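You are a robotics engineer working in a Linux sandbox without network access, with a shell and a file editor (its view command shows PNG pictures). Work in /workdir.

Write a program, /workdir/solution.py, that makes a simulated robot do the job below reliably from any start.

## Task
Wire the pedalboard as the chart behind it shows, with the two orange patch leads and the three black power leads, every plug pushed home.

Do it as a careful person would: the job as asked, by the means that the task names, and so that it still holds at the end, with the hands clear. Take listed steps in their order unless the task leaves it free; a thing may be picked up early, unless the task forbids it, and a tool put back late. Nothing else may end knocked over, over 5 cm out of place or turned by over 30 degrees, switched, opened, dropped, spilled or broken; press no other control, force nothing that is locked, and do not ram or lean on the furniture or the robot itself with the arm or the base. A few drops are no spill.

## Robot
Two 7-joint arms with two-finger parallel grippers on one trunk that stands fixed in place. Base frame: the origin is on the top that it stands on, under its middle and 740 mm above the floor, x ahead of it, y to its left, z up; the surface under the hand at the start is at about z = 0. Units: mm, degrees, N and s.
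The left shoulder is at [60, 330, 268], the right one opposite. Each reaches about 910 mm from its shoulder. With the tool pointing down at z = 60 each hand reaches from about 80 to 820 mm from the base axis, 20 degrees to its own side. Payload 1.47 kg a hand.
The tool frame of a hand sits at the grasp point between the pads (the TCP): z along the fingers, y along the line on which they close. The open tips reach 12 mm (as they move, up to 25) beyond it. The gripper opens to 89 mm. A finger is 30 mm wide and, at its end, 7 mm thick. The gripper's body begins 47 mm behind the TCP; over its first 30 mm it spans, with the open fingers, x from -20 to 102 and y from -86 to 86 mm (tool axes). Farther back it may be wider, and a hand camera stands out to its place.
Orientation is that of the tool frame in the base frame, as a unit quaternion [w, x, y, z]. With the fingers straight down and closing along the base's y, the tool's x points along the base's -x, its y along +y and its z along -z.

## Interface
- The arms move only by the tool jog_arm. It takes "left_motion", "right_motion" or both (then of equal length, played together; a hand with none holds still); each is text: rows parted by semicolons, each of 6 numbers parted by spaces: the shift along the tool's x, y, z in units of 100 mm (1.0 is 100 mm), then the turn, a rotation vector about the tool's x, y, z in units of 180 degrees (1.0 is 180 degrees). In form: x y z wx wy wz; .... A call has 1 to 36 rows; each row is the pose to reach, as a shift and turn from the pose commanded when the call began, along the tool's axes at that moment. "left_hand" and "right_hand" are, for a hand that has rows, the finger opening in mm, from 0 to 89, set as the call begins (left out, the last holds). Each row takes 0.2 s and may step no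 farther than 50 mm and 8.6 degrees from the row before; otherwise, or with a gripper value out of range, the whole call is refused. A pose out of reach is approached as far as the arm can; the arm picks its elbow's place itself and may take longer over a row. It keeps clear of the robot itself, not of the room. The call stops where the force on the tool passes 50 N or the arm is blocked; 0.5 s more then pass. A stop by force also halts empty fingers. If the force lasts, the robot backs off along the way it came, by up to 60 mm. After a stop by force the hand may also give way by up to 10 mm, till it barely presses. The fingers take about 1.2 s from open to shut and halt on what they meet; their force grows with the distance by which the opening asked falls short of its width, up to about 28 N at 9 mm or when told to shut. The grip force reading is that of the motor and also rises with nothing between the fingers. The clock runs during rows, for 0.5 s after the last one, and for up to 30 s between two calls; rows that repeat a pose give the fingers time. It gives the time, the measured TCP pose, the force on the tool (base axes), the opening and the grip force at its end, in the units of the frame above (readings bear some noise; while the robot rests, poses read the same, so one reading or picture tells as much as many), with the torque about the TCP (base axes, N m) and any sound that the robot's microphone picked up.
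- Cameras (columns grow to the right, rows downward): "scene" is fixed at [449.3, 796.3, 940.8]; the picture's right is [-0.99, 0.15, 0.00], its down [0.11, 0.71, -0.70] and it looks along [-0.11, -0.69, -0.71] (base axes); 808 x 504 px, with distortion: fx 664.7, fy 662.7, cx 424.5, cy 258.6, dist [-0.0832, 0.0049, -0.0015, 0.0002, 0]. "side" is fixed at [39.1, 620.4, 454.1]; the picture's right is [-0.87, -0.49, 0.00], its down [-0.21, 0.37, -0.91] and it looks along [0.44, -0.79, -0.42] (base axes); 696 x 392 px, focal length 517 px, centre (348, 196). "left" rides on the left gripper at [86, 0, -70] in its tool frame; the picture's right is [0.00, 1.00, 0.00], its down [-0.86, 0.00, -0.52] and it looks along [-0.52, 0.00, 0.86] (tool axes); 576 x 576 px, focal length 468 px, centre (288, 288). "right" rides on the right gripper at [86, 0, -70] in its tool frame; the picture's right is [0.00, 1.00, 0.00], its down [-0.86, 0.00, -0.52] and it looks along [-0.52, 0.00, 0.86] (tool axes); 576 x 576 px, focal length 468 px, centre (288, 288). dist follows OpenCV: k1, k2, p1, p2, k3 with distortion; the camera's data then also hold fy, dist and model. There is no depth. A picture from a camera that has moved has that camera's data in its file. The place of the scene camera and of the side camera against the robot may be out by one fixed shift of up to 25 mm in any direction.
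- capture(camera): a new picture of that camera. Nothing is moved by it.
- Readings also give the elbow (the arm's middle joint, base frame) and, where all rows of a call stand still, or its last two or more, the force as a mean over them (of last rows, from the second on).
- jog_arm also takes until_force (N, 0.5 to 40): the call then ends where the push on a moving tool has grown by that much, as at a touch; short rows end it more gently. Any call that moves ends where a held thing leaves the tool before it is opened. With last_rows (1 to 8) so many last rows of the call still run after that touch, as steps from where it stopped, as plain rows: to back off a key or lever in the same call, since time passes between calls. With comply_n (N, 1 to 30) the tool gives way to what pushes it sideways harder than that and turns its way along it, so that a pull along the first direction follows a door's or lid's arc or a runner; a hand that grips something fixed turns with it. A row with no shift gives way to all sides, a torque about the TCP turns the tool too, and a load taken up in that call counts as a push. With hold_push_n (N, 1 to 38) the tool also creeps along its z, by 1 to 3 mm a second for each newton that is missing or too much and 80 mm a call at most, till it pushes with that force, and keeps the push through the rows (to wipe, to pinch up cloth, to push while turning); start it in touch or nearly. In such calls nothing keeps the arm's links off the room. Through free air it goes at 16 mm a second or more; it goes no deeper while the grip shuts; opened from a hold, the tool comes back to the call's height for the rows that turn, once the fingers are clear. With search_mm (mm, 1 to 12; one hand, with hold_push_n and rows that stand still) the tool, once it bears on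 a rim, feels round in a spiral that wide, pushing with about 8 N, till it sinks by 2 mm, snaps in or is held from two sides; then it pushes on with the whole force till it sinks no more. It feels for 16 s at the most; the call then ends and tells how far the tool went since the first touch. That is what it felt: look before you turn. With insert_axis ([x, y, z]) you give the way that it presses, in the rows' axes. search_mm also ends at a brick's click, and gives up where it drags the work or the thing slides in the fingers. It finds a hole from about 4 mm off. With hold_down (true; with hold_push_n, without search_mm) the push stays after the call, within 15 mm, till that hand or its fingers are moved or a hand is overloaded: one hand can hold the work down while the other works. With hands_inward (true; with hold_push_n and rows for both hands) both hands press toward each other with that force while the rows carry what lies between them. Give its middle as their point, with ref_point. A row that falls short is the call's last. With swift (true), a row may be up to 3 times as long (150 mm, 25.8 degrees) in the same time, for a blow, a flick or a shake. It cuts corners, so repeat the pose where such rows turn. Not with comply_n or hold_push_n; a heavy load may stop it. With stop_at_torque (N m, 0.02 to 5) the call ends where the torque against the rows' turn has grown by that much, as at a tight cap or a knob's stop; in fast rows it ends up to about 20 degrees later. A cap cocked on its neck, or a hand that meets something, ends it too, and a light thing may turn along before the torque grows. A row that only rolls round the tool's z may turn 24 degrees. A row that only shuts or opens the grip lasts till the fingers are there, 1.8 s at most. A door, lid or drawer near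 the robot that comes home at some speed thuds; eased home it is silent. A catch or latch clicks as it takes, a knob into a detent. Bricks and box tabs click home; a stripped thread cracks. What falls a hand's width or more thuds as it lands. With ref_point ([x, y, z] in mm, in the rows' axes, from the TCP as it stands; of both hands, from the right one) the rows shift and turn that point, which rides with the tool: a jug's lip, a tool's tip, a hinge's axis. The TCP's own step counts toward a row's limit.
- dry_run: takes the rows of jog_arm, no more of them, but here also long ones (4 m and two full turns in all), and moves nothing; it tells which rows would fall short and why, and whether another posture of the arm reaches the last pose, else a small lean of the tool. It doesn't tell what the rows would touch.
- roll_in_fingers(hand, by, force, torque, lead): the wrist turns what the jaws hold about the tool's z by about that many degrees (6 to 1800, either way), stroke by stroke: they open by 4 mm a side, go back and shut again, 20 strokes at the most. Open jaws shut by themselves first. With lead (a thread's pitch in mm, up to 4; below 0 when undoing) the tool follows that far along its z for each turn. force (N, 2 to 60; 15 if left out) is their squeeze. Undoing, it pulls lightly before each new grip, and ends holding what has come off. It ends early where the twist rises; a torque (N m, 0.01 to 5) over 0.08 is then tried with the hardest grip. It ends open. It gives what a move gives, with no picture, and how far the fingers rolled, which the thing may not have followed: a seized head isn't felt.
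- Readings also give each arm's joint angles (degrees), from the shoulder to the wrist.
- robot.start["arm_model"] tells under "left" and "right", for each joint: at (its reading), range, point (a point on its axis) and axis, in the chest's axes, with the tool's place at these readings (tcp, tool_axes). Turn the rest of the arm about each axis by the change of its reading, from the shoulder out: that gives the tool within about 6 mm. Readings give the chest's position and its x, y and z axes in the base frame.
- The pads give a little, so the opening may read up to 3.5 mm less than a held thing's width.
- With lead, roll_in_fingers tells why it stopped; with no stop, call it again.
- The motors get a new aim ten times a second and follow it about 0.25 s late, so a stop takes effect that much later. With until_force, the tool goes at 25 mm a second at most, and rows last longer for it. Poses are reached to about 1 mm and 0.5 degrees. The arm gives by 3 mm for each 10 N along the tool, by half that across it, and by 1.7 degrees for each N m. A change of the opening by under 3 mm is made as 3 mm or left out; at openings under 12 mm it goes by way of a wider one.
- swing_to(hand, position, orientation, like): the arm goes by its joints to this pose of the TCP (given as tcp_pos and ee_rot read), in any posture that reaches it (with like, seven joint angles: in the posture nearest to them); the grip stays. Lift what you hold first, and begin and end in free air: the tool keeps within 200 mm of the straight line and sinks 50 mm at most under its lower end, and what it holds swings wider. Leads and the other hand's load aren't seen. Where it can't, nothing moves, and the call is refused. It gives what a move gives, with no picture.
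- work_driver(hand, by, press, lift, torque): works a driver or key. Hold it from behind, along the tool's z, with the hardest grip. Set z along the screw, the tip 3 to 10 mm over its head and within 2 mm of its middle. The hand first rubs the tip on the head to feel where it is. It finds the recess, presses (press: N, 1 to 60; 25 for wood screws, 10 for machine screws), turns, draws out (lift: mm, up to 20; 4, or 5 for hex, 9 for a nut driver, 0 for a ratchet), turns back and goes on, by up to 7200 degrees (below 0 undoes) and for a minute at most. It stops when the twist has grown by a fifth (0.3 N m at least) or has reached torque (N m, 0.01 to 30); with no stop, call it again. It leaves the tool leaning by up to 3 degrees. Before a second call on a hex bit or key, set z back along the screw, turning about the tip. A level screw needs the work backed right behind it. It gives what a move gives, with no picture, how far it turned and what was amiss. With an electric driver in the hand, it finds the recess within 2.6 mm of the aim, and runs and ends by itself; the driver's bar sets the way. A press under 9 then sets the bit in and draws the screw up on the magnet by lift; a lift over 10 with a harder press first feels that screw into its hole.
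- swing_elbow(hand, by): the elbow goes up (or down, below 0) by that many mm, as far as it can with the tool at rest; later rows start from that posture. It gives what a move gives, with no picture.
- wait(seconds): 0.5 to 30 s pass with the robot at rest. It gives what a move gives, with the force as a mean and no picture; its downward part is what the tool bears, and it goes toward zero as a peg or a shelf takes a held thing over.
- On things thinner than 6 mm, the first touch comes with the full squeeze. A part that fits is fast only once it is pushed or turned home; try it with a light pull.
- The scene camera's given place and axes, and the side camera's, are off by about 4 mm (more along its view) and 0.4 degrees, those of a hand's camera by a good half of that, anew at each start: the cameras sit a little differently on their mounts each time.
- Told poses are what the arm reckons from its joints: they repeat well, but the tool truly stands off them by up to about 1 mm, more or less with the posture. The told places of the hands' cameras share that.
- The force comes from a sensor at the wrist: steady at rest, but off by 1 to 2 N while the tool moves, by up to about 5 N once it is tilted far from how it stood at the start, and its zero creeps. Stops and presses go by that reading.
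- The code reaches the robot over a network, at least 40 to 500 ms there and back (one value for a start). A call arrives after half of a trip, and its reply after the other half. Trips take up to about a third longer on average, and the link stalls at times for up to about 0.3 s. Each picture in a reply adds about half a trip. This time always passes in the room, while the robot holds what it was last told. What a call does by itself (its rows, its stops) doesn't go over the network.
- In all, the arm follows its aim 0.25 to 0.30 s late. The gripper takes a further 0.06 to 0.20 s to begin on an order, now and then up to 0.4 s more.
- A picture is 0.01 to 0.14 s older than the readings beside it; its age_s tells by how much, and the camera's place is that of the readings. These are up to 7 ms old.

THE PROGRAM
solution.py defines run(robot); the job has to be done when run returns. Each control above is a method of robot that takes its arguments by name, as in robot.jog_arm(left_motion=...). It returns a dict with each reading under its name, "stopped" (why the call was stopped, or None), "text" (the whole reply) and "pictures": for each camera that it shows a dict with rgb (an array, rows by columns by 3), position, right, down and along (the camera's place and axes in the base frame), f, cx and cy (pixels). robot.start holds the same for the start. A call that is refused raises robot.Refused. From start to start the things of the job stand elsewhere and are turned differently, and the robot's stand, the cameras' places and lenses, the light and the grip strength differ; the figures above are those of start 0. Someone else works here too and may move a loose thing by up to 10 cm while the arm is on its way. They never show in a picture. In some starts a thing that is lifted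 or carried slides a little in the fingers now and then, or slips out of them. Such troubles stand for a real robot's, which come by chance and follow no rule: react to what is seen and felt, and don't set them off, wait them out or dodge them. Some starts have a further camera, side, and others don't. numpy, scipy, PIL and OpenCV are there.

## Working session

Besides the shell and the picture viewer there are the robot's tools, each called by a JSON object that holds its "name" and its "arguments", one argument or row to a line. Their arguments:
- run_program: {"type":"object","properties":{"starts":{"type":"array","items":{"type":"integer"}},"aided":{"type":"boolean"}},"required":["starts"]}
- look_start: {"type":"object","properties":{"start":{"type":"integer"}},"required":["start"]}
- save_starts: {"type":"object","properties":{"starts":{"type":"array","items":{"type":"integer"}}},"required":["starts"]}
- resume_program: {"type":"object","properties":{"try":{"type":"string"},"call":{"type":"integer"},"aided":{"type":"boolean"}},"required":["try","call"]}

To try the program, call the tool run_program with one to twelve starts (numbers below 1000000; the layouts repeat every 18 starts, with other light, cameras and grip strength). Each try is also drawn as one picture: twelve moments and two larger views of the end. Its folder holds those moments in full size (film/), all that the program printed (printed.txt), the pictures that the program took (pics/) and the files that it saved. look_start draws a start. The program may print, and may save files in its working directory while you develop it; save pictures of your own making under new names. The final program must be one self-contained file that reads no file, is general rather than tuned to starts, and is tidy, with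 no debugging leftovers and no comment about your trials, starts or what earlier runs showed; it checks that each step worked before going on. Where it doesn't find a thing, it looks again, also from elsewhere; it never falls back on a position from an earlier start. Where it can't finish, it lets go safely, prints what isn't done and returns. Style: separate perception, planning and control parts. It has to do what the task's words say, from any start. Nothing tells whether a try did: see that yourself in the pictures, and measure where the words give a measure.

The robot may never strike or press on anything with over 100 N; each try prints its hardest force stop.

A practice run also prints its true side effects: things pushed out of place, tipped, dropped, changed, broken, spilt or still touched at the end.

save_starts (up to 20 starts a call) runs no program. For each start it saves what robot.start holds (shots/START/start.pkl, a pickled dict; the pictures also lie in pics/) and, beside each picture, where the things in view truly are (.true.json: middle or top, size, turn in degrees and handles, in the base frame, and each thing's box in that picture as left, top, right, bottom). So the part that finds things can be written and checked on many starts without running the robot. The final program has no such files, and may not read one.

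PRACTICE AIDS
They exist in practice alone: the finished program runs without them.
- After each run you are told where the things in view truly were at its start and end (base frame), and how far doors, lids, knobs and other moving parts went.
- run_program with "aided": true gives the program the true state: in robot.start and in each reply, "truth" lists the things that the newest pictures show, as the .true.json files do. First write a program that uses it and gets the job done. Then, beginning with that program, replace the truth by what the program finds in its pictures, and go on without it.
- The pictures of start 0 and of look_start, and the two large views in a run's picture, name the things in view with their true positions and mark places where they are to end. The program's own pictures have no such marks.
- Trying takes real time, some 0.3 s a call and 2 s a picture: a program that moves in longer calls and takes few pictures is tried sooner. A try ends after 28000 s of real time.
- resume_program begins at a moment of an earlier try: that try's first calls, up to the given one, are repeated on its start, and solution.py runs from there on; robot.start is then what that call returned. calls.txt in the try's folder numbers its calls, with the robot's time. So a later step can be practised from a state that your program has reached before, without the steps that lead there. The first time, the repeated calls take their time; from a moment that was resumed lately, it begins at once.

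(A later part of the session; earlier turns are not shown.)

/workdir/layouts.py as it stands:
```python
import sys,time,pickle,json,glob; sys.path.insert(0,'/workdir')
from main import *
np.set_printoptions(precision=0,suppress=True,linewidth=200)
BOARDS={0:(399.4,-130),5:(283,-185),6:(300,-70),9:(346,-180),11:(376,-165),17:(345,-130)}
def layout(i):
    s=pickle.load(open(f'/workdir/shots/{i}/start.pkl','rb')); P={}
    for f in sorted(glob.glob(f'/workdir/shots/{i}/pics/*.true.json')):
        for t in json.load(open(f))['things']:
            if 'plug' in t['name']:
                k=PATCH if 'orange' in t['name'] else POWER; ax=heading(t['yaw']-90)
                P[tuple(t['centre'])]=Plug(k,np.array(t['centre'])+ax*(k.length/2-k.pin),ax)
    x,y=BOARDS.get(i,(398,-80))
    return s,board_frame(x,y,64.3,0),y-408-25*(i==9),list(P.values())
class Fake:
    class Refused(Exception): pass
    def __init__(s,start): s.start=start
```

```bash
cd /workdir; cat src/bb_see2.py src/cc_poses.py
```

```text
# ---- The wall

def find_wall(views, board):
    """The y at which the table's top ends to the right of the board, or as far as it is seen to go on."""
    grid = level_grid((board.p[0] - 260, board.p[0] + 60), (board.p[1] - 620, board.p[1] - 190), 0, 2.0)
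    ys, warmth = grid[0, :, 1], []
    for view in views:
        colour = np.log(view.sample(grid) + 8)
        seen = view.shows(grid) & view.clear_of_fingers(grid)
        warmth.append(np.ma.array(colour[..., 0] - colour[..., 2], mask=~seen))
    steps = np.ma.concatenate([rows[:, 10:] - rows[:, :-10] for rows in warmth])
    profile = np.where(steps.count(0) >= 40, np.ma.median(steps, 0).filled(0), np.nan)
    if np.isnan(profile).all():
        return None
    profile = ndimage.uniform_filter1d(np.nan_to_num(profile), 7) + 0 * profile
    if np.nanmax(profile) > 0.12:
        return ys[np.nanargmax(profile) + 5]
    return ys[np.argmax(np.isfinite(profile)) + 5]


# ---- Plugs

LYING_SCORE = 0.3
CORD_SCORE = 0.25
HANGING_SCORE = 0.45
EDGE_STEP = 0.3
ACROSS_PADS = np.array([0.0, 1.0, 0.0])


@dataclass
class Plug:
    """`front` is the middle of the body's front face, `axis` runs towards the point.

    A place on a cord is given as a plug whose rear end lies there, `down_cord` mm from the real one's.
    """
    kind: Kind
    front: np.ndarray
    axis: np.ndarray
    score: float = 0.0
    down_cord: float = 0.0

    def at(self, behind):
        """The place on the axis that lies so far behind the body's front face."""
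        return self.front - behind * self.axis

    @property
    def point(self):
        return self.at(-self.kind.pin)

    @property
    def rear(self):
        return self.at(self.kind.body + self.kind.relief)

    def with_rear(self, rear, axis, **changes):
        return replace(self, front=rear + (self.kind.body + self.kind.relief) * axis, axis=axis, **changes)

    def seen_from(self, pose):
        return replace(self, front=pose.into(self.front), axis=self.axis @ pose.R)

    def carried_by(self, pose):
        return replace(self, front=pose.out(self.front), axis=pose.R @ self.axis)


def plug_outline(kind):
    """Bits of a plug's outline, by part: rows of (along, across, bulge, normal across, normal along)."""
    def flanks(stations, radius):
        return [(along, sign * radius, 0, sign, 0) for along in stations for sign in (-1, 1)]

    radius = 0.94 * kind.radius
    ring = radius - 1.6
    bulge = math.sqrt(radius ** 2 - ring ** 2)
    rear = -kind.body
    parts = {
        "left": flanks(np.linspace(rear + 3, -3, 6), radius)[0::2],
        "right": flanks(np.linspace(rear + 3, -3, 6), radius)[1::2],
        "front": [(0, across, bulge, 0, 1) for across in (-ring, ring)],
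        "rear": [(rear, across, -bulge, 0, -1) for across in (-ring, ring)],
        "relief": flanks((rear - 0.55 * kind.relief, rear - 0.85 * kind.relief), 3.2),
        "cord": flanks((rear - kind.relief - 4, rear - kind.relief - 9), 2.1),
        "pin": flanks(np.linspace(4, kind.pin - 3, 3), kind.pin_radius) + [(kind.pin, 0, 0, 0, 1)],
        "neck": [(0, across, kind.pin_radius, 0, 1) for across in (-0.8, 0.8)],
    }
    return {name: np.array(rows, float) for name, rows in parts.items()}


class PlugImage:
    """A view prepared for matching one kind of plug, blurred to `grain` mm at the distance of a place."""

    def __init__(self, view, kind, place, grain):
        self.view, self.kind, self.grain = view, kind, grain
        blur = max(0.7, 0.75 * grain * view.focal / np.linalg.norm(place - view.camera.p))
        colour = np.log(cv2.GaussianBlur(view.rgb, (0, 0), 0.6) + 10)
        dark = -colour.max(-1) / 0.75
        warm = (colour[..., 0] - colour[..., 2]) / 0.5
        orange = np.clip((colour[..., 0] - colour[..., 1] - 0.25) / 0.35, -0.2, 1.2)
        body = orange if kind is PATCH else 0.8 * dark - 0.6 * np.clip(warm, 0, 1.5)
        self.image = cv2.GaussianBlur(np.dstack([body, dark, warm]), (0, 0), blur)
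        outline = plug_outline(kind)
        self.rows = np.vstack(list(outline.values()))
        self.part_of = np.repeat(list(outline), [len(rows) for rows in outline.values()])

    def blob(self, points):
        """How much more like a plug's body the picture is at the points than to their left and right."""
        aside = 2.2 * self.kind.radius * unit(np.cross(points - self.view.camera.p, UP))
        column = np.array([-8, 0, 8])[:, None, None] * UP + points
        on, left, right = (self.view.sample(column + shift, self.image)[..., 0].mean(0) for shift in (0, aside, -aside))
        return np.tanh(on - (left + right) / 2) * self.view.shows(points)

    def cord(self, points, directions):
        """How much the picture looks like a cord that lies on the table under the points, from about -1 to 1."""
        ground, aside = points * (1, 1, 0) + 2 * UP, 4.5 * np.cross(directions, UP)
        on, left, right = (self.view.sample(ground + shift, self.image)[..., 0] for shift in (0, aside, -aside))
        return np.tanh(2 * (on - (left + right) / 2)) * self.view.shows(ground)

    def parts(self, fronts, axes):
        """How well each part of the outline shows, from about -1 to 1, for many poses at once."""
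        sight = unit(fronts - self.view.camera.p)
        across = unit(np.cross(axes, sight))
        along = np.cross(sight, across)
        slant = np.abs((axes * sight).sum(-1))
        s, t, bulge, normal_t, normal_s = self.rows.T[:, :, None]
        points = fronts[:, None] + s * axes[:, None] + t * across[:, None] + bulge * (slant[:, None] * along)[:, None]
        normals = self.grain * (normal_t * across[:, None] + normal_s * along[:, None])
        step = self.view.sample(points - normals, self.image) - self.view.sample(points + normals, self.image)
        step *= (self.view.shows(points) & (slant < 0.93)[:, None])[..., None]
        body, dark, warm = np.moveaxis(step, -1, 0)
        edges = {"relief": dark, "pin": np.hypot(dark, warm) - 0.1}
        return {name: np.tanh(1.3 * edges.get(name, body)[:, self.part_of == name]).mean(1)
                for name in dict.fromkeys(self.part_of)}

    def match(self, fronts, axes):
        part = self.parts(fronts, axes)
        flanks = np.minimum(part["left"], part["right"]) + (part["left"] + part["right"]) / 2
        return (0.22 * flanks + 0.14 * part["front"] + 0.1 * part["rear"] + 0.08 * part["neck"]
                + 0.08 * part["relief"] + 0.06 * part["cord"] + 0.1 * part["pin"])


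def best_match(images, fronts, axes):
    """The index and the score of the pose that fits all the images best."""
    scores = np.concatenate([np.mean([image.match(fronts[k:k + 4000], axes[k:k + 4000]) for image in images], 0)
                             for k in range(0, len(fronts), 4000)])
    return int(np.argmax(scores)), float(scores.max())


def refine_plug(views, plug, shift, lean, grains=(2.0, 1.1)):
    """Fits a plug to the views. `shift` (mm) and `lean` give the spread of the search along each base axis."""
    random = np.random.default_rng(0)
    middle, axis, half = plug.at(plug.kind.body / 2), plug.axis, plug.kind.body / 2
    spread = 1.0
    for grain in grains:
        images = [PlugImage(view, plug.kind, middle, grain) for view in views]
        for _ in range(6):
            noise = random.normal(0, spread, (2, 250, 3))
            noise[:, 0] = 0
            middles, axes = middle + noise[0] * shift, unit(axis + noise[1] * lean)
            k, score = best_match(images, middles + half * axes, axes)
            middle, axis, spread = middles[k], axes[k], spread * 0.76
    return Plug(plug.kind, middle + half * axis, axis, score)


def has_plug_colours(view, plug):
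    """Whether a lying plug's body is of its kind's colour and its pin stands out from the wood as metal."""
    kind, across = plug.kind, unit(np.cross(plug.axis, UP))
    body = np.array([plug.at(share * kind.body) for share in (0.25, 0.4, 0.55, 0.7)])
    pin = np.array([plug.at(-share * kind.pin) for share in (0.35, 0.5, 0.65, 0.8)])
    red, green, blue = np.median(np.log(view.sample(body) + 10), 0)
    on, beside = (np.log(np.array([view.sample(pin + offset * across) for offset in offsets]) + 10)
                  for offsets in ((-1.5, 0, 1.5), (-7, -5.5, 5.5, 7)))
    shine = np.sort(on[..., 2].max(0) - np.median(beside[..., 2], 0))[-2]
    coolness = np.median(beside[..., 0] - beside[..., 2]) - np.median(on[1, :, 0] - on[1, :, 2])
    return view.shows(plug.point) and shine + 2 * coolness > 1 and (red - green > 0.42 if kind is PATCH else red - blue < 0.4)


def clutter(view, middle, axis, beyond):
    """The share of the ground on both sides of a lying thing, where the fingers come down, that isn't bare."""
    across = unit(np.cross(axis, UP))
    ground = np.array([middle + along * axis + sign * offset * across - 3 * UP for along in range(-16, 17, 2)
                       for sign in (-1, 1) for offset in np.arange(beyond, 21, 1.5)])
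    colour = np.log(view.sample(ground) + 4)
    warmth = colour[:, 0] - colour[:, 2]
    return np.mean(np.abs(warmth - np.median(warmth)) > 0.22)


def lying_plugs(view, kind, room):
    """The plugs of a kind that lie flat on the open table, scored by how sure and how free they are."""
    x, y, _ = view.camera.p
    grid = level_grid((x - 330, x + 330), (y - 330, y + 330), kind.radius, 2.5)
    sight = (view.camera.p - grid) / (view.camera.p[2] - kind.radius)
    free = view.shows(grid, 10) & view.clear_of_fingers(grid) & (room.fixed_distance(grid) > 0)
    for height in (2, 25, 55):
        free &= room.work_distance(grid + height * sight) > 3
    if not free.any():
        return []
    image = PlugImage(view, kind, grid[free].mean(0), 2.5)
    body = view.sample(grid, image.image)[..., 0]
    ridge = ndimage.uniform_filter(body, 3) - ndimage.grey_opening(body, size=(11, 11))
    middles = grid[free & (ridge > 0.3) & (ridge > ndimage.maximum_filter(ridge, 3) - 0.15)]
    if not len(middles):
        return []
    axes = np.array([heading(azimuth) for azimuth in range(0, 360, 10)])
    scores = np.array([image.match(middles + axis * kind.body / 2, np.tile(axis, (len(middles), 1))) for axis in axes])
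    plugs = []
    for _ in range(14):
        a, k = np.unravel_index(np.argmax(scores), scores.shape)
        if scores[a, k] < 0.7 * LYING_SCORE:
            break
        plug = refine_plug([view], Plug(kind, middles[k] + axes[a] * kind.body / 2, axes[a]), (1.5, 1.5, 0), (0.08, 0.08, 0))
        scores[np.ix_(axes @ axes[a] > 0, np.linalg.norm(middles - middles[k], axis=1) < 12)] = 0
        if plug.score > LYING_SCORE and has_plug_colours(view, plug):
            plugs.append(replace(plug, score=plug.score - 2 * clutter(view, plug.at(kind.body / 2), plug.axis, kind.radius + 3)))
            scores[:, rod_distance(middles, plug.front, plug.at(kind.body)) < 9] = 0
    return plugs


def trace_cord(view, plug, length, step=4.0):
    """Points a step apart along the cord that leaves a lying plug, as far as it shows."""
    image = PlugImage(view, plug.kind, plug.rear, 1.3)
    bends = np.radians(np.arange(-20, 21, 4))
    paths, angles, totals = plug.rear[None, None], np.radians([azimuth_of(-plug.axis)]), np.zeros(1)
    for _ in range(round(length / step)):
        parents, options = np.divmod(np.arange(len(paths) * len(bends)), len(bends))
        angles = angles[parents] + bends[options]
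        directions = np.column_stack([np.cos(angles), np.sin(angles), 0 * angles])
        ends = paths[parents, -1] + step * directions
        totals = totals[parents] + image.cord(ends, directions) - 2.5 * bends[options] ** 2
        order = np.argsort(-totals)
        states = np.round(np.column_stack([ends[:, :2], 8 * angles]))[order]
        best = order[np.sort(np.unique(states, axis=0, return_index=True)[1])[:120]]
        paths, angles, totals = np.concatenate([paths[parents[best]], ends[best, None]], 1), angles[best], totals[best]
    path = paths[0]
    faint = ndimage.uniform_filter1d(image.cord(path, unit(np.gradient(path, axis=0))), 4) < CORD_SCORE
    return path[:4 + int(np.argmax(np.append(faint[4:], True)))]


def cord_places(view, plug, step=4.0):
    """Places on a lying plug's cord that are straight enough to pinch and leave enough of it between two hands."""
    path = trace_cord(view, plug, min(plug.kind.cord - 150, 135), step)
    places = []
    for k in range(6, len(path) - 3, 4):
        middle = path[k - 3:k + 4].mean(0)
        if np.linalg.norm(middle - path[k]) < 2:
            place = plug.with_rear(middle, unit(path[k - 3] - path[k + 3]), down_cord=k * step)
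            places.append(replace(place, score=plug.score - clutter(view, middle, place.axis, 6) - k * step / 1000))
    return places


def refine_cord_place(view, place):
    """Fits a place on a cord to a view from near by."""
    image = PlugImage(view, place.kind, place.rear, 1.3)
    options = [(place.rear + offset * np.cross(place.axis, UP), turn(UP, degrees) @ place.axis)
               for offset in np.arange(-6, 6.1, 0.5) for degrees in range(-15, 16, 3)]
    middles, axes = map(np.array, zip(*options))
    scores = np.mean([image.cord(middles + along * axes, axes) for along in range(-10, 11, 2)], 0)
    k = np.argmax(scores)
    return place.with_rear(middles[k], axes[k], score=scores[k])


def hanging_plug(views, kind, near, reach):
    """The plug that hangs with its point more or less down and its body within reach of a place."""
    images = [PlugImage(view, kind, near, 3.0) for view in views]
    offsets = np.arange(-reach, reach + 1, 3.0)
    middles = near + np.stack(np.meshgrid(offsets, offsets, np.arange(-39, 58, 3.0)), -1).reshape(-1, 3)
    middles = middles[np.argsort(-np.sum([image.blob(middles) for image in images], 0))[:1500]]
    axes = unit([-UP] + [math.tan(math.radians(tilt)) * heading(azimuth) - UP
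                         for tilt, step in ((15, 60), (30, 30), (45, 24)) for azimuth in range(0, 360, step)])
    middles, axes = np.repeat(middles, len(axes), 0), np.tile(axes, (len(middles), 1))
    fronts = middles + axes * kind.body / 2
    k, _ = best_match(images, fronts, axes)
    return refine_plug(views, Plug(kind, fronts[k], axes[k]), (2, 2, 3), (0.1, 0.1, 0.05), (3.0, 1.8, 1.0))


def confirmed(plug, views, close):
    """A hanging plug fitted anew with a view from close by, or None if it no longer hangs as it did."""
    again = refine_plug(views + [close, close], plug, (1, 1, 1), (0.03, 0.03, 0.03), (1.5, 1.0))
    return again if np.linalg.norm(again.front - plug.front) < 4 and again.score > 0.85 * plug.score else None


def first_drop(places, profile):
    """The first of the places, 0.2 mm apart, at which a profile drops clearly; or None."""
    slope = -ndimage.gaussian_filter1d(profile, 1.75, order=1)
    drop = 7 * ndimage.uniform_filter1d(slope, 7)
    clear = (drop > EDGE_STEP) & (drop == ndimage.maximum_filter1d(drop, 11))
    if not clear.any():
        return None
    k = np.argmax(clear)
    weights = np.maximum(slope - 0.4 * slope[k], 0) * (np.abs(places - places[k]) < 1)
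    return weights @ places / weights.sum()


def held_plug(view, pose, plug):
    """Fits the slide and the tilt of a plug between the pads to the ends of its body in the hand's own view.

    Plugs are given in the tool's frame. The body's seeming length tells the tilt, so it takes both
    ends; a black plug's rear end doesn't show against its strain relief.
    """
    kind, camera = plug.kind, pose.into(view.camera.p)

    def flank(plug, behind):
        return plug.at(np.asarray(behind)[..., None]) + 0.93 * kind.radius * np.cross(ACROSS_PADS, plug.axis)

    def bearing(points):
        return np.arctan2(points[..., 0] - camera[0], points[..., 2] - camera[2])

    if kind is PATCH:
        searches = [(kind.bevel, -1, (1, 0, -1)), (kind.body, 1, (1, 0, 0))]
    else:
        searches = [(kind.bevel, -1, (-0.4, -0.4, -0.4))]
    ends = {}
    for behind, outward, colour in searches:
        places = behind + outward * np.arange(-12, 8, 0.2)
        strip = flank(plug, places)[:, None] + np.linspace(-1.5, 1.5, 9)[:, None] * ACROSS_PADS
        seen = first_drop(places, np.log(view.sample(pose.out(strip)).mean(1) + 30) @ colour)
        if seen is not None:
            ends[behind] = bearing(flank(plug, seen))

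    def moved_by(slide, tilt):
        axis, pivot = turn(ACROSS_PADS, tilt) @ plug.axis, (GRASP_POINT - plug.front) @ plug.axis
        return replace(plug, front=plug.at(-pivot) + (slide - pivot) * axis, axis=axis)

    def misses(values):
        return [1000 * (bearing(flank(moved_by(*values), behind)) - seen) for behind, seen in ends.items()] + list(values * (0.01, 0.2))

    return moved_by(*least_squares(misses, np.zeros(2)).x)


def moved(before, after):
    """Whether something stirred in front of a camera that was at rest."""
    a, b = (cv2.GaussianBlur(np.log(view.rgb + 15), (0, 0), 2.0) for view in (before, after))
    change = np.abs(a - b - np.median(a - b, (0, 1))).max(-1)
    return (change > 0.15).sum() > 60

# ======================================================================================
# Planning: how the hands hold and carry the plugs
# ======================================================================================

FACING = {"left": -90.0, "right": 90.0}
HALF_TURN = np.diag([-1.0, -1.0, 1.0])
GRASP_POINT = np.array([-6.0, 0.0, 13.5])
GRASP_LEAN = 28.0
GRASP_BEHIND = {PATCH: 32.0, POWER: 26.5}
PAD_CORNERS = np.array([(16.0, 0.0, 25.0), (-16.0, 0.0, 25.0)])
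FINGER_DROP = 20.5  # of the leaning fingers' lowest corner below the grasp point
CORD_BEND = 28.0
TABLE_OPENING = 27.0
# Where plugs are to hang: within easy reach of both hands, high above the cords on the board.
HAND_OVER = np.array([250.0, 0.0, 250.0])


@dataclass
class Hold:
    """A plug in a hand, in the tool's frame. Only an upright hold can plug it in."""
    plug: Plug
    upright: bool

    def sits_well(self):
        """Whether the plug sits between the pads nearly enough as it should to be pushed home."""
        slide = (self.plug.front - GRASP_POINT) @ self.plug.axis - GRASP_BEHIND[self.plug.kind]
        return -4.5 < slide < 6 and angle_between(leaning(0, GRASP_LEAN) @ self.plug.axis, -UP) < 9

    def axes(self, side, lean, turned=0.0):
        """Tool axes that lean towards the other hand, with the cord leaving on that side."""
        R = leaning(FACING[side] + turned, lean)
        return R if self.plug.axis[0] > 0 else R @ HALF_TURN

    def carrying(self, side, place, lean, turned=0.0):
        """The tool pose that has the middle of the plug's body at a place."""
        return Pose.placing(self.plug.at(self.plug.kind.body / 2), place, self.axes(side, lean, turned))

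    def standing(self, side, point):
        """The tool pose that has the plug point down with its point at a place."""
        R = leaning(FACING[side], GRASP_LEAN)
        return Pose.placing(self.plug.point, point, turn_onto(R @ self.plug.axis, -UP) @ R)

    def hang_place(self, pose):
        """Where the middle of the body of the lead's other plug will hang."""
        plug = self.plug.carried_by(pose)
        kind, bend = plug.kind, math.radians(angle_between(plug.axis, UP)) / 2
        out = 2 * CORD_BEND * math.sin(bend) * heading(azimuth_of(-plug.axis))
        drop = kind.cord - plug.down_cord + kind.relief + kind.body / 2 - 2 * CORD_BEND * (1 - math.cos(bend))
        return plug.rear + out - drop * UP

    def dangling(self, side, place, lean, turned=0.0):
        """The tool pose that lets the lead's other plug hang at a place."""
        R = self.axes(side, lean, turned)
        return Pose(place - self.hang_place(Pose(np.zeros(3), R)), R)


def table_grasp(plug, lean, camera_at_point):
    """The tool pose that pinches a lying plug's body, or a place on a cord.

    The fingers lean towards the plug's point and reach down to what it lies on.
    """
    R = leaning(azimuth_of(plug.axis), lean) @ (HALF_TURN if camera_at_point else np.eye(3))
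    lowest = PAD_CORNERS[np.argmin(PAD_CORNERS @ R[2])] * (min(1, abs(lean) / 25), 1, 1)
    pose = Pose.placing(lowest, plug.rear if plug.down_cord else plug.at(plug.kind.body / 2), R)
    pose.p[2] = plug.front[2] - plug.kind.radius + 0.5 - (PAD_CORNERS @ R[2]).min()
    return pose


def upright_grasp(plug, azimuth):
    """The tool pose that takes a hanging or standing plug, and the direction in which it comes in."""
    tilt = turn_onto(-UP, plug.axis)
    pose = Pose.placing(GRASP_POINT, plug.at(GRASP_BEHIND[plug.kind]), tilt @ leaning(azimuth, GRASP_LEAN))
    return pose, tilt @ heading(azimuth)


def hindrance(axis, azimuth):
    """How much a hanging plug's point leans too far towards a hand that faces an azimuth; its cord is then in the way."""
    return max(0, -axis @ heading(azimuth) - 0.16)


def bends_well(plug, plugs, side):
    """Whether a lead that this hand lifts by this plug will have its loop lean towards the robot.

    A cord keeps the bend that it lay in; lifted by its other plug, it leans over the supply's jacks.
    """
    partner = plug.front + 36 * np.sign(FACING[side]) * np.cross(UP, plug.axis)
    return any(np.linalg.norm(other.front - partner) < 12 and angle_between(other.axis, plug.axis) < 15 for other in plugs)


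def grasp_options(planner, plug, side, posture):
    """(merit, lean and camera side, descent) for the ways in which a hand can take a lying plug, the best first."""
    options = []
    leans = (0, -8, 8) if plug.down_cord else (0, 15, 30, -18, 42)
    for rank, way in enumerate(itertools.product(leans, (False, True))):
        grasp = table_grasp(plug, *way)
        for descent in ([grasp.shifted(height * UP), grasp] for height in (70, 190)):
            found = planner.postures(side, descent, {side: (posture, TABLE_OPENING)}, fine=True)
            if found:
                options.append((found[0][0] - 2.5 * rank, way, descent))
                break
        if options and options[-1][0] > 15:
            break
    return sorted(options, key=lambda option: -option[0])


def rank_grasps(planner, plugs, side, posture):
    """(plug, its grasp options) for the lying plugs that a hand can take, the best first."""
    ranked = []
    for plug in sorted(plugs, key=lambda plug: -plug.score):
        options = grasp_options(planner, plug, side, posture) if len(ranked) < 6 else []
        if options:
            ranked.append((min(options[0][0], 15) + 100 * plug.score + 28 * bends_well(plug, plugs, side), plug, options))
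    return [entry[1:] for entry in sorted(ranked, key=lambda entry: -entry[0])]


def rest_poses(side):
    """Poses in which a hand is out of the other's way."""
    stands = (((280, 300, 340), 1), ((280, 300, 340), 1.4), ((240, 250, 340), 1.7), ((220, 200, 340), 2))
    return [Pose((x, 0, z) - out * heading(FACING[side]), leaning(FACING[side] * share, 5)) for (x, out, z), share in stands]


def waiting_places(place, side, kind):
    """Where a hand can hold its plug's point while the other hand works at a place on the board, the best first."""
    return [place - far * heading(FACING[side] * (1 - turned / 90)) + 0.33 * kind.cord * UP
            for far, turned in ((125, 20), (125, 45), (140, 20), (140, 45), (140, 70))]


def slide_starts(jack, standing):
    """Offsets on the board from which a plug may slide up to a jack, the best first.

    Coming in low from outside pushes the loops of other cords aside, not down under the plug.
    """
    x, y, _ = JACKS[jack]
    outward = np.sign(y)
    blocked = any(JACKS[other][0] == x and 0 < outward * (JACKS[other][1] - y) < 90 for other in standing)
    outside = np.array([0, 0 if blocked else 55 * outward, 0])
    return [outside, outside + (-12, 0, 0), np.array([14.0, 0, 0])]
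```

```bash
cd /workdir; cat src/c_plan.py src/d_control.py
```

```text
# ======================================================================================
# Planning: the arms, the room, and ways through it
# ======================================================================================

def hand_spheres(opening):
    """Spheres (x, y, z, radius) that cover a gripper, in its tool frame; the fingers come first."""
    half, reach = opening / 2, 25 - 13 * (opening / 89) ** 2
    spheres = []
    for side in (-1, 1):
        spheres += [(x, side * (half + 3.5), reach - z, 4.5) for x in (-12, 0, 12) for z in (4, 14, 24, 35)]
        spheres += [(0, side * (half + 6.5), reach - z, 7) for z in (13, 23, 33)]
    for side in (-1, 1):
        spheres += [(0, side * (half + 11), reach - 50, 15), (0, side * (38 + 0.36 * opening), -48, 17)]
        spheres += [(2, side * 22, z, r) for z, r in ((-72, 32), (-100, 34), (-130, 36))]
        spheres += [(0, side * 44, -165, 14)]
    spheres += [(88, 0, -83, 22), (62, 0, -103, 10), (44, 0, -116, 10), (-42, 0, -101, 27)]
    return np.array(spheres, float)


FINGER_SPHERES = 30


class Arm:
    """Kinematics and bulk of one arm. Postures come as arrays of shape (n, 7)."""

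    def __init__(self, start, side):
        model = start["arm_model"][side]
        chest = Pose(np.array(start["chest position"], float), np.array(start["chest axes"], float).T)
        self.zero = np.array(model["at"], float)
        self.low, self.high = (np.array(model["range"], float) + (3, -3)).T
        self.points = chest.out(model["point"])
        self.axes = unit(np.array(model["axis"]) @ chest.R.T)
        self.tool = Pose(chest.out(model["tcp"]),
                         Rotation.from_matrix(chest.R @ np.array(model["tool_axes"]).T).as_matrix())
        self.cross = np.array([np.cross(np.eye(3), axis) for axis in self.axes])
        self.link_of, self.centres, self.radii = self._link_spheres()

    def _link_spheres(self):
        mirror = np.sign(self.axes[0][2])
        upper, fore = mirror * self.axes[2], mirror * self.axes[4]
        out2, out4, out6 = (-mirror * self.axes[k] for k in (1, 3, 5))
        shoulder, elbow, wrist, flange = self.points[[0, 3, 4, 6]]
        root = wrist - 342.5 * fore
        chains = [
            (0, 48, [shoulder - 230 * UP, shoulder - 110 * UP]),
            (1, 47, [shoulder - 70 * UP, shoulder]),
            (2, 43, [shoulder - 85 * out2, shoulder - 80 * out2 + 110 * upper, shoulder + 130 * upper]),
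            (3, 46, [shoulder + 165 * upper, shoulder + 230 * upper, elbow]),
            (4, 42, [elbow + 45 * out4, elbow + 92 * out4, root + 85 * out4 + 90 * fore, root + 100 * fore]),
            (5, 42, [root + 140 * fore, root + 200 * fore]),
            (5, 35, [root + 225 * fore + 45 * out6, wrist + 72 * out6 - 70 * fore, wrist + 65 * out6]),
            (6, 41, [wrist + 25 * out6, wrist, flange - 97 * self.tool.R[:, 2], flange]),
        ]
        spheres = []
        for link, radius, corners in chains:
            spheres.append((link, corners[0], radius))
            for a, b in zip(corners, corners[1:]):
                count = math.ceil(np.linalg.norm(b - a) / 40)
                spheres += [(link, a + (b - a) * (k + 1) / count, radius) for k in range(count)]
        return tuple(np.array(column) for column in zip(*spheres))

    def _links(self, q):
        angles = np.radians(q - self.zero)[:, :, None, None]
        steps = np.eye(3) + np.sin(angles) * self.cross + (1 - np.cos(angles)) * (self.cross @ self.cross)
        R, t = [np.broadcast_to(np.eye(3), (len(q), 3, 3))], [np.zeros((len(q), 3))]
        for k in range(7):
            R.append(R[-1] @ steps[:, k])
            t.append(t[-1] + (R[-2] - R[-1]) @ self.points[k])
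        return np.stack(R, 1), np.stack(t, 1)

    def tools(self, q):
        R, t = self._links(q)
        return R[:, 7] @ self.tool.p + t[:, 7], R[:, 7] @ self.tool.R

    def pose(self, q):
        p, R = self.tools(np.array([q], float))
        return Pose(p[0], R[0])

    def spheres(self, q, opening):
        """Centres (n, m, 3) and radii (m) of the links' spheres, followed by the hand's."""
        R, t = self._links(q)
        links = np.einsum("nmij,mj->nmi", R[:, self.link_of], self.centres) + t[:, self.link_of]
        hand = hand_spheres(opening)
        centres = np.einsum("nij,mj->nmi", R[:, 7], self.tool.out(hand[:, :3])) + t[:, 7, None]
        return np.concatenate([links, centres], 1), np.concatenate([self.radii, hand[:, 3]])

    def _jacobian(self, q):
        """The tool's positions and axes, and its motion (n, 7, 6) per radian of each joint."""
        R, t = self._links(q)
        p = R[:, 7] @ self.tool.p + t[:, 7]
        axes = np.einsum("nkij,kj->nki", R[:, :7], self.axes)
        points = np.einsum("nkij,kj->nki", R[:, :7], self.points) + t[:, :7]
        return p, R[:, 7] @ self.tool.R, np.concatenate([np.cross(axes, p[:, None] - points) / 300, axes], 2)

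    def _step(self, q, goal, damping):
        """The least joint motion towards a pose, and the miss before it in mm."""
        p, R, J = self._jacobian(q)
        spin = Rotation.from_matrix(goal.R @ R.transpose(0, 2, 1)).as_rotvec()
        miss = np.concatenate([(goal.p - p) / 300, spin], 1)
        dq = J @ np.linalg.solve(J.transpose(0, 2, 1) @ J + damping * np.eye(6), miss[..., None])
        return np.degrees(dq[..., 0]), 300 * np.linalg.norm(miss, axis=1)

    def solve(self, goal, seeds):
        """Distinct postures that reach a pose, searched from the seed postures."""
        q = np.array(seeds, float)
        for count in range(36):
            dq, miss = self._step(q, goal, 0.02 if count < 15 else 1e-4)
            q += dq * np.minimum(1, 25 / (np.abs(dq).max(1, keepdims=True) + 1e-9))
            q[:, [0, 2, 4, 6]] = (q[:, [0, 2, 4, 6]] + 180) % 360 - 180
            q[:, [1, 3, 5]] = np.clip(q, self.low, self.high)[:, [1, 3, 5]]
        q = q[(miss < 0.3) & self.within_limits(q)]
        return q[np.sort(np.unique(np.round(q / 8), axis=0, return_index=True)[1])]

    def follow(self, q, poses):
        """The postures (steps, n, 7) that straight jogs through the poses lead to, and which ones get there."""
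        track, good = [np.array(q, float)], np.ones(len(q), bool)
        for a, b in zip(poses, poses[1:]):
            distance, angle = a.gap(b)
            count = max(1, math.ceil(distance / 20), math.ceil(angle / 5))
            for k in range(count):
                q, goal = track[-1], a.towards(b, (k + 1) / count)
                for _ in range(4):
                    dq, miss = self._step(q, goal, 1e-4)
                    q = q + np.clip(dq, -25, 25)
                    if (miss[good] < 3).all():
                        break
                good &= (miss < 5) & self.within_limits(q) & (np.abs(q - track[-1]).max(1) < 18)
                track.append(q)
        return np.array(track), good

    def self_motion(self, q, way, step, count):
        """Postures, a step apart, that the arm passes as it swings its elbow one way with the tool at rest."""
        goal, chain, last = self.pose(q), [], None
        for _ in range(count):
            idle = np.linalg.svd(self._jacobian(q[None])[2][0])[0][:, 6]
            idle = idle * (way if last is None else np.sign(idle @ last))
            q, last = q + step * idle / np.abs(idle).max(), idle
            for _ in range(3):
                q = q + self._step(q[None], goal, 1e-4)[0][0]
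            if not self.within_limits(q):
                break
            chain.append(q)
        return np.array(chain)

    def within_limits(self, q):
        return ((q >= self.low) & (q <= self.high)).all(-1)


def box_distance(points, low, high):
    beyond = np.maximum(np.subtract(low, points), np.subtract(points, high))
    return np.linalg.norm(np.maximum(beyond, 0), axis=-1) + np.minimum(beyond.max(-1), 0)


def rod_distance(points, a, b):
    a, b = np.asarray(a, float), np.asarray(b, float)
    share = np.clip((points - a) @ (b - a) / ((b - a) @ (b - a)), 0, 1)
    return np.linalg.norm(points - a - share[..., None] * (b - a), axis=-1)


def sphere_gap(a, a_radii, b, b_radii):
    """The least gap between two sets of spheres, for each posture."""
    squares = (a * a).sum(-1)[:, :, None] + (b * b).sum(-1)[:, None] - 2 * a @ b.transpose(0, 2, 1)
    return (np.sqrt(np.maximum(squares, 0)) - a_radii[:, None] - b_radii).min((1, 2))


class Room:
    """What the arms have to keep clear of."""

    def __init__(self, wall_y, board=None):
        self.wall_y = wall_y
        self.board = board
        self.standing = {}
        self.hanging = None

    def fixed_distance(self, points):
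        """From the wall, the chart and the robot's own mast."""
        distance = points[..., 1] - self.wall_y
        distance = np.minimum(distance, rod_distance(points, (-5, 0, 90), (-190, 0, 790)) - 25)
        distance = np.minimum(distance, box_distance(points, (-90, -48, 0), (80, 48, 118)))
        if self.board is not None:
            local = self.board.into(points)
            distance = np.minimum(distance, 125 + 0.3 * np.clip(points[..., 2], 0, 450) - local[..., 0])
        return distance

    def work_distance(self, points):
        """From the table, the board and the plugs that stand in it."""
        distance = points[..., 2]
        if self.board is not None:
            local = self.board.into(points)
            for low, high in BOARD_BOXES:
                distance = np.minimum(distance, box_distance(local, low, high))
            for jack, kind in self.standing.items():
                foot = np.array(JACKS[jack])
                distance = np.minimum(distance, rod_distance(local, foot, foot + UP * kind.body) - kind.radius)
        return distance

    def cord_distance(self, points):
        """From where cords may be: the loops over the board, and a lead that hangs from a hand."""
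        distance = np.full(points.shape[:-1], np.inf)
        if self.standing:
            distance = box_distance(self.board.into(points), (-130, -170, -65), (130, 170, 100))
        if self.hanging is not None:
            distance = np.minimum(distance, rod_distance(points, *self.hanging) - 25)
        return distance


SIDES = ("left", "right")
OTHER = {"left": "right", "right": "left"}


class Trouble(Exception):
    """A step could not be done or did not work."""


class NoWay(Trouble):
    """No free way was found, so nothing has moved."""


class Planner:
    """Finds postures and ways for one arm at a time.

    `state` gives each arm's (posture, opening); of an arm that it leaves out only the column counts.
    """

    EASY = np.array([10, -15, 15, 125, 0, 65, 0], float)
    EASY_WEIGHT = np.array([0.06, 0.12, 0.06, 0.03, 0.10, 0.05, 0.0])
    TRAVEL_WEIGHT = np.array([1, 1.2, 1, 1, 0.6, 0.6, 0.3])

    def __init__(self, arms, room):
        self.arms, self.room = arms, room
        self.caution = 0.0
        self.refused = []
        self.random = np.random.default_rng(0)
        self.seeds = self.random.uniform([-100, -55, -100, 70, -80, 10, -175], [100, 45, 100, 165, 80, 120, 175], (60, 7))

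    def clearance(self, side, q, state, fine=False):
        """The room to spare, beyond the margins, at each posture. Fine work lets the fingers touch things."""
        arm = self.arms[side]
        centres, radii = arm.spheres(q, state[side][1])
        links = len(arm.radii)
        link_of = np.concatenate([arm.link_of, np.full(len(radii) - links, 7)])
        moving = link_of > 1
        coarse = np.ones(len(radii), bool)
        coarse[links:links + FINGER_SPHERES] = False
        coarse[links:links + FINGER_SPHERES:4] = True
        spare = (self.room.fixed_distance(centres[:, moving]) - radii[moving]).min(1) - 8 - self.caution / 2

        near = link_of > 4
        if fine:
            near[links:links + FINGER_SPHERES] = False
            spare = np.minimum(spare, 4 * (self.room.work_distance(centres[:, near]) - radii[near]).min(1) - 8)
        else:
            spare = np.minimum(spare, (self.room.work_distance(centres[:, near]) - radii[near]).min(1) - 15)
            spare = np.minimum(spare, (self.room.cord_distance(centres[:, near]) - radii[near]).min(1))

        inner, outer = link_of <= 2, (link_of >= 5) & coarse
        own = sphere_gap(centres[:, inner], radii[inner], centres[:, outer], radii[outer])
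        spare = np.minimum(spare, own - (12 if fine else 19) - self.caution)
        other = self.arms[OTHER[side]]
        other_q, other_opening = state.get(OTHER[side], (other.zero, 0))
        others, other_radii = other.spheres(np.atleast_2d(other_q), other_opening)
        mine, its = moving & coarse, coarse if OTHER[side] in state else ~moving
        return np.minimum(spare, sphere_gap(centres[:, mine], radii[mine], others[:, its], other_radii[its]) - 15 - self.caution)

    def unrefused(self, q):
        """Which postures lie away from those that the robot has refused to go to."""
        return (np.abs(q[:, None] - np.reshape(self.refused, (-1, 7))).max(2) > 5).all(1)

    def merit(self, side, q, poses, state, fine):
        """How well jogs through the poses would go from each posture; minus infinity where they fail."""
        arm = self.arms[side]
        track, good = arm.follow(q, poses)
        merit = np.full(len(q), -np.inf)
        track = track[:, good]
        if good.any():
            spare = self.clearance(side, track.reshape(-1, 7), state, fine).reshape(track.shape[:2])
            slack = np.minimum(track - arm.low, arm.high - track).min((0, 2))
            unease = np.abs(track - self.EASY).max(0) @ self.EASY_WEIGHT
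            allowed = spare.min(0) >= np.minimum(0, spare[0] - 1)
            merit[good] = np.where(allowed, np.minimum(spare[1:].min(0) if len(spare) > 1 else spare[0], 30)
                                   + 1.5 * np.minimum(slack, 15) - unease, -np.inf)
        return merit

    def postures(self, side, poses, state, fine=False, wrist=0):
        """(merit, posture) for the first pose, best first, from which jogs lead on through the rest.

        `wrist` is the sign that the last joint must have, or 0 for either.
        """
        now = state[side][0]
        q = self.arms[side].solve(poses[0], np.vstack([now, self.seeds]))
        q = q[q[:, 6] * wrist >= 0]
        if len(q):
            q = q[self.clearance(side, q, state) >= 0]
        if not len(q):
            return []
        merit = self.merit(side, q, poses, state, fine) - 0.06 * np.abs(q - now) @ self.TRAVEL_WEIGHT
        return [(merit[k], q[k]) for k in np.argsort(-merit) if np.isfinite(merit[k])]

    def _swings(self, side, poses, state, fine, beside):
        """(merit, postures) of the elbow swings after which jogs through the poses work, best first."""
        arm, now = self.arms[side], state[side][0]
        least = min(0, self.clearance(side, now[None], state, fine)[0] - 1)
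        chains = [[now]]
        for way in (1, -1):
            chain = arm.self_motion(now, way, step=8, count=16)
            if len(chain):
                free = np.append((self.clearance(side, chain, state, fine) >= least) & self.unrefused(chain), False)
                chains += [[now, *chain[:k + 1]] for k in range(int(np.argmin(free)))]
        merit = self.merit(side, np.array([chain[-1] for chain in chains]), poses, {side: state[side], **beside}, fine)
        merit -= [9 + len(chain) if len(chain) > 1 else 0 for chain in chains]
        return [(merit[k], chains[k]) for k in np.argsort(-merit) if np.isfinite(merit[k])]

    def elbow_swings(self, paths, state, fine):
        """For one arm or both, the postures that lead with the tool at rest to the best one for
        jogs through its poses; or None if there is none."""
        if len(paths) == 1:
            (side, poses), = paths.items()
            swings = self._swings(side, poses, state, fine, {OTHER[side]: state[OTHER[side]]})
            return {side: swings[0][1][:0:-3][::-1]} if swings else None
        count = max(math.ceil(max(a.gap(b)[0] / 18, a.gap(b)[1] / 4.5)) for poses in paths.values()
                    for a, b in zip(poses, poses[1:])) + 1
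        options = {}
        for side, poses in paths.items():
            steps = [poses[0]] + [a.towards(b, (k + 1) / count) for a, b in zip(poses, poses[1:]) for k in range(count)]
            swings = self._swings(side, poses, state, fine, {})[:14]
            if not swings:
                return None
            tracks = self.arms[side].follow(np.array([chain[-1] for _, chain in swings]), steps)[0]
            options[side] = [(merit, chain, tracks[:, k]) for k, (merit, chain) in enumerate(swings)]
        pairs = sorted(itertools.product(options["left"], options["right"]), key=lambda pair: -pair[0][0] - pair[1][0])
        for (_, left_chain, left_track), (_, right_chain, right_track) in pairs[:40]:
            beside = {"left": state["left"], "right": (right_track, state["right"][1])}
            spare = self.clearance("left", left_track, beside, fine)
            if spare.min() >= min(0, spare[0] - 1):
                return {"left": left_chain[:0:-3][::-1], "right": right_chain[:0:-3][::-1]}
        return None

    def route(self, side, choices, state, fine, wrist, keep):
        """(index, postures on the way) for the best of several lists of poses, the earlier preferred; or None."""
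        ranked = []
        for index, poses in enumerate(choices):
            ranked += [(merit - 4 * index, index, q) for merit, q in self.postures(side, poses, state, fine, wrist)[:2]]
            if len(ranked) >= 4 and max(option[0] for option in ranked) > 30 - 4 * index:
                break
        for _, index, q in sorted(ranked, key=lambda option: -option[0])[:6]:
            way = self.way(side, q, state, keep)
            if way is not None:
                return index, way
        return None

    def way(self, side, goal, state, keep=None):
        """Postures that lead to a goal by straight moves of the joints, or None.

        `keep(positions, axes)` tells which tool poses are allowed on the way.
        """
        arm, now = self.arms[side], state[side][0]
        lack = min(0, self.clearance(side, now[None], state)[0])

        def line(a, b):
            count = max(1, math.ceil((np.abs(b - a) * self.TRAVEL_WEIGHT).max() / 2.5))
            q = a + np.linspace(0, 1, count + 1)[1:, None] * (b - a)
            least = np.minimum(0, lack - 2 + 0.25 * np.abs(q - now).max(1)) if lack else 0
            free = (self.clearance(side, q, state) >= least) & self.unrefused(q)
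            if keep is not None:
                free &= keep(*arm.tools(q))
            return q[:int(np.argmin(np.append(free, False)))], free.all()

        middle, roll = (now + goal) / 2, np.arange(7) == 6
        detours = [[], [np.where(roll, now, goal)], [np.where(roll, goal, now)],
                   [np.where(roll, now, middle), np.where(roll, goal, middle)]]
        paths = ([now, *detour, goal] for detour in detours)
        path = next((path for path in paths if all(line(a, b)[1] for a, b in zip(path, path[1:]))), None)
        path = path or self._grow_trees(arm, now, goal, line)
        if path is None:
            return None
        short = [now]
        while len(path) > 1:
            k = next(k for k in range(len(path) - 1, 0, -1) if k == 1 or line(path[0], path[k])[1])
            pieces = math.ceil((np.abs(path[k] - path[0]) * self.TRAVEL_WEIGHT).max() / 45)
            short += [path[0] + (path[k] - path[0]) * (n + 1) / pieces for n in range(pieces)]
            path = path[k:]
        return short[1:]

    def _grow_trees(self, arm, start, goal, line):
        """Grows a random tree of postures from each end until the two meet."""
        trees = [([start], [None]), ([goal], [None])]

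        def reach(tree, target):
            nodes, parents = tree
            k = int(np.argmin(np.linalg.norm((np.array(nodes) - target) * self.TRAVEL_WEIGHT, axis=1)))
            free, whole = line(nodes[k], target)
            if len(free) < 3 and not whole:
                return None, False
            nodes.append(target if whole else free[-2])
            parents.append(k)
            return nodes[-1], whole

        def branch(tree):
            k, path = len(tree[0]) - 1, []
            while k is not None:
                path.append(tree[0][k])
                k = tree[1][k]
            return path

        for count in range(250):
            middle = start + self.random.uniform(-0.1, 1.1) * (goal - start)
            target = np.clip(middle + self.random.normal(0, 10 + 0.2 * count, 7), arm.low, arm.high)
            node, _ = reach(trees[count % 2], target)
            if node is not None and reach(trees[1 - count % 2], node)[1]:
                return branch(trees[0])[::-1] + branch(trees[1])[1:]
        return None

# ======================================================================================
# Control: the robot's calls
# ======================================================================================

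STILL = "0 0 0 0 0 0"


class Refusal(Trouble):
    """The robot refused a call."""


class Rig:
    """The robot with its latest readings. Moves go through the planner and raise Trouble if they fail."""

    def __init__(self, robot):
        self.robot = robot
        self.readings = robot.start
        self.arms = {side: Arm(robot.start, side) for side in SIDES}
        centres, radii = self.arms["right"].spheres(self.posture("right")[None], self.opening("right"))
        self.room = Room(wall_y=(centres[0, :, 1] - radii).min() + 8)
        self.planner = Planner(self.arms, self.room)
        self.mounts = {side: np.zeros(6) for side in SIDES}
        self.sounds = set()

    def pose(self, side):
        w, x, y, z = self.readings[side + "_ee_rot"]
        return Pose(np.array(self.readings[side + "_tcp_pos"], float), Rotation.from_quat([x, y, z, w]).as_matrix())

    def posture(self, side):
        return np.array(self.readings[side + "_joint angles"], float)

    def opening(self, side):
        return float(self.readings[side + "_opening"])

    def force(self, side):
        return np.array(self.readings[side + "_ft_force"], float)

    def state(self):
        return {side: (self.posture(side), self.opening(side)) for side in SIDES}

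    def _call(self, name, **arguments):
        try:
            self.readings = getattr(self.robot, name)(**arguments)
        except self.robot.Refused as refusal:
            raise Refusal(f"{name} was refused: {refusal}") from refusal
        self.sounds |= {sound for sound in ("snap", "pop") if sound in str(self.readings.get("heard"))}
        return self.readings["stopped"]

    def look(self, side):
        picture = self.robot.capture(camera=side)["pictures"][side]
        return View.of(picture, side).corrected(self.mounts[side])

    def wait(self, seconds):
        self._call("wait", seconds=seconds)

    def grip(self, side, opening):
        """Sets the fingers and returns the opening that they reach."""
        self._call("jog_arm", **{side + "_motion": STILL, side + "_hand": float(opening)})
        return self.opening(side)

    def jog(self, goals, step=30.0, **options):
        """Straight moves of one hand or both, unchecked. Returns why the robot stopped, if it did."""
        gaps = [self.pose(side).gap(goal) for side, goal in goals.items()]
        count = max(max(math.ceil(distance / step), math.ceil(angle / 6)) for distance, angle in gaps)
        count = min(36, max(1, count))
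        for side, goal in goals.items():
            now = self.pose(side)
            whole = np.concatenate([now.into(goal.p) / 100, Rotation.from_matrix(now.R.T @ goal.R).as_rotvec() / math.pi])
            options[side + "_motion"] = "; ".join(" ".join(f"{value:.5f}" for value in whole * (k + 1) / count)
                                                  for k in range(count))
        return self._call("jog_arm", **options)

    def swing(self, side, postures):
        """Moves an arm by its joints through the postures, in smaller steps where the robot refuses a whole one."""
        for q in postures:
            pose = self.arms[side].pose(q)
            x, y, z, w = Rotation.from_matrix(pose.R).as_quat().tolist()
            try:
                stopped = self._call("swing_to", hand=side, position=pose.p.tolist(), orientation=[w, x, y, z], like=q.tolist())
            except Refusal:
                if np.abs(q - self.posture(side)).max() < 15:
                    self.planner.refused.append(q)
                    raise
                self.swing(side, [(q + self.posture(side)) / 2, q])
            else:
                if stopped:
                    raise Trouble(stopped)

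    def _with_growing_caution(self, move):
        """Makes a planned move, planning it anew, and with wider margins, whenever the robot refuses it."""
        try:
            for self.planner.caution in (0, 3, 10, 22, 36):
                with contextlib.suppress(Refusal):
                    return move()
        finally:
            self.planner.caution, self.planner.refused = 0, []
        raise NoWay("the robot refuses the move")

    def travel(self, side, choices, fine=False, wrist=0, keep=None):
        """Takes a hand round all obstacles to the start of the best of several lists of poses.

        The rest of that list can then be jogged through. Returns the index of the list.
        """
        def move():
            found = self.planner.route(side, choices, self.state(), fine, wrist, keep)
            if found is None:
                raise NoWay(f"the {side} hand has no free way to {np.round(choices[0][0].p)}")
            self.swing(side, found[1])
            return found[0]

        return self._with_growing_caution(move)

    def glide(self, choices, fine=True, **options):
        """Checked straight moves along the first of the choices that keeps clear; returns its index.

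        A choice gives a list of poses for one hand, or lists of equal length for both.
        """
        def set_elbows():
            for index, paths in enumerate(choices):
                whole = {side: [self.pose(side), *poses] for side, poses in paths.items()}
                swings = self.planner.elbow_swings(whole, self.state(), fine)
                if swings is not None:
                    for side, postures in swings.items():
                        self.swing(side, postures)
                    return index
            raise NoWay(f"no straight move to {[np.round(poses[-1].p).tolist() for poses in choices[0].values()]} keeps clear")

        chosen = self._with_growing_caution(set_elbows)
        for poses in zip(*choices[chosen].values()):
            stopped = self.jog(dict(zip(choices[chosen], poses)), **options)
            if stopped:
                raise Trouble(stopped)
        return chosen

    def feel(self, side, axis, reach):
        """Feels round for a hole, pressing lightly along a tool-frame axis."""
        self._call("jog_arm", **{side + "_motion": "; ".join(3 * [STILL])}, hold_push_n=9, search_mm=reach,
                   insert_axis=np.asarray(axis).tolist())

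    def settle(self, side, goal):
        """Takes out what a move has fallen short by."""
        for _ in range(2):
            distance, angle = self.pose(side).gap(goal)
            if distance < 0.45 and angle < 0.4:
                break
            self.jog({side: goal})
```

```bash
cd /workdir; time timeout 300 python3 fake.py 0,9 2>&1 | tail -30; python3 -m pyflakes main.py
```

```text
0 ok 10 t 565 calls 336 swings 103 pics 116 cpu 9 [] r1:24/46/x250 l1:24/129/x250 r1:39/65/x250 l1:18/63/x250 l1:21/44/x250
9 ok 10 t 563 calls 335 swings 102 pics 116 cpu 12 [] r3:75/35/x314 l1:22/131/x250 r1:33/62/x250 l1:26/109/x250 l1:14/101/x250
real	0m22.395s
user	0m21.849s
sys	0m0.270s
python3.13: No module named pyflakes
```

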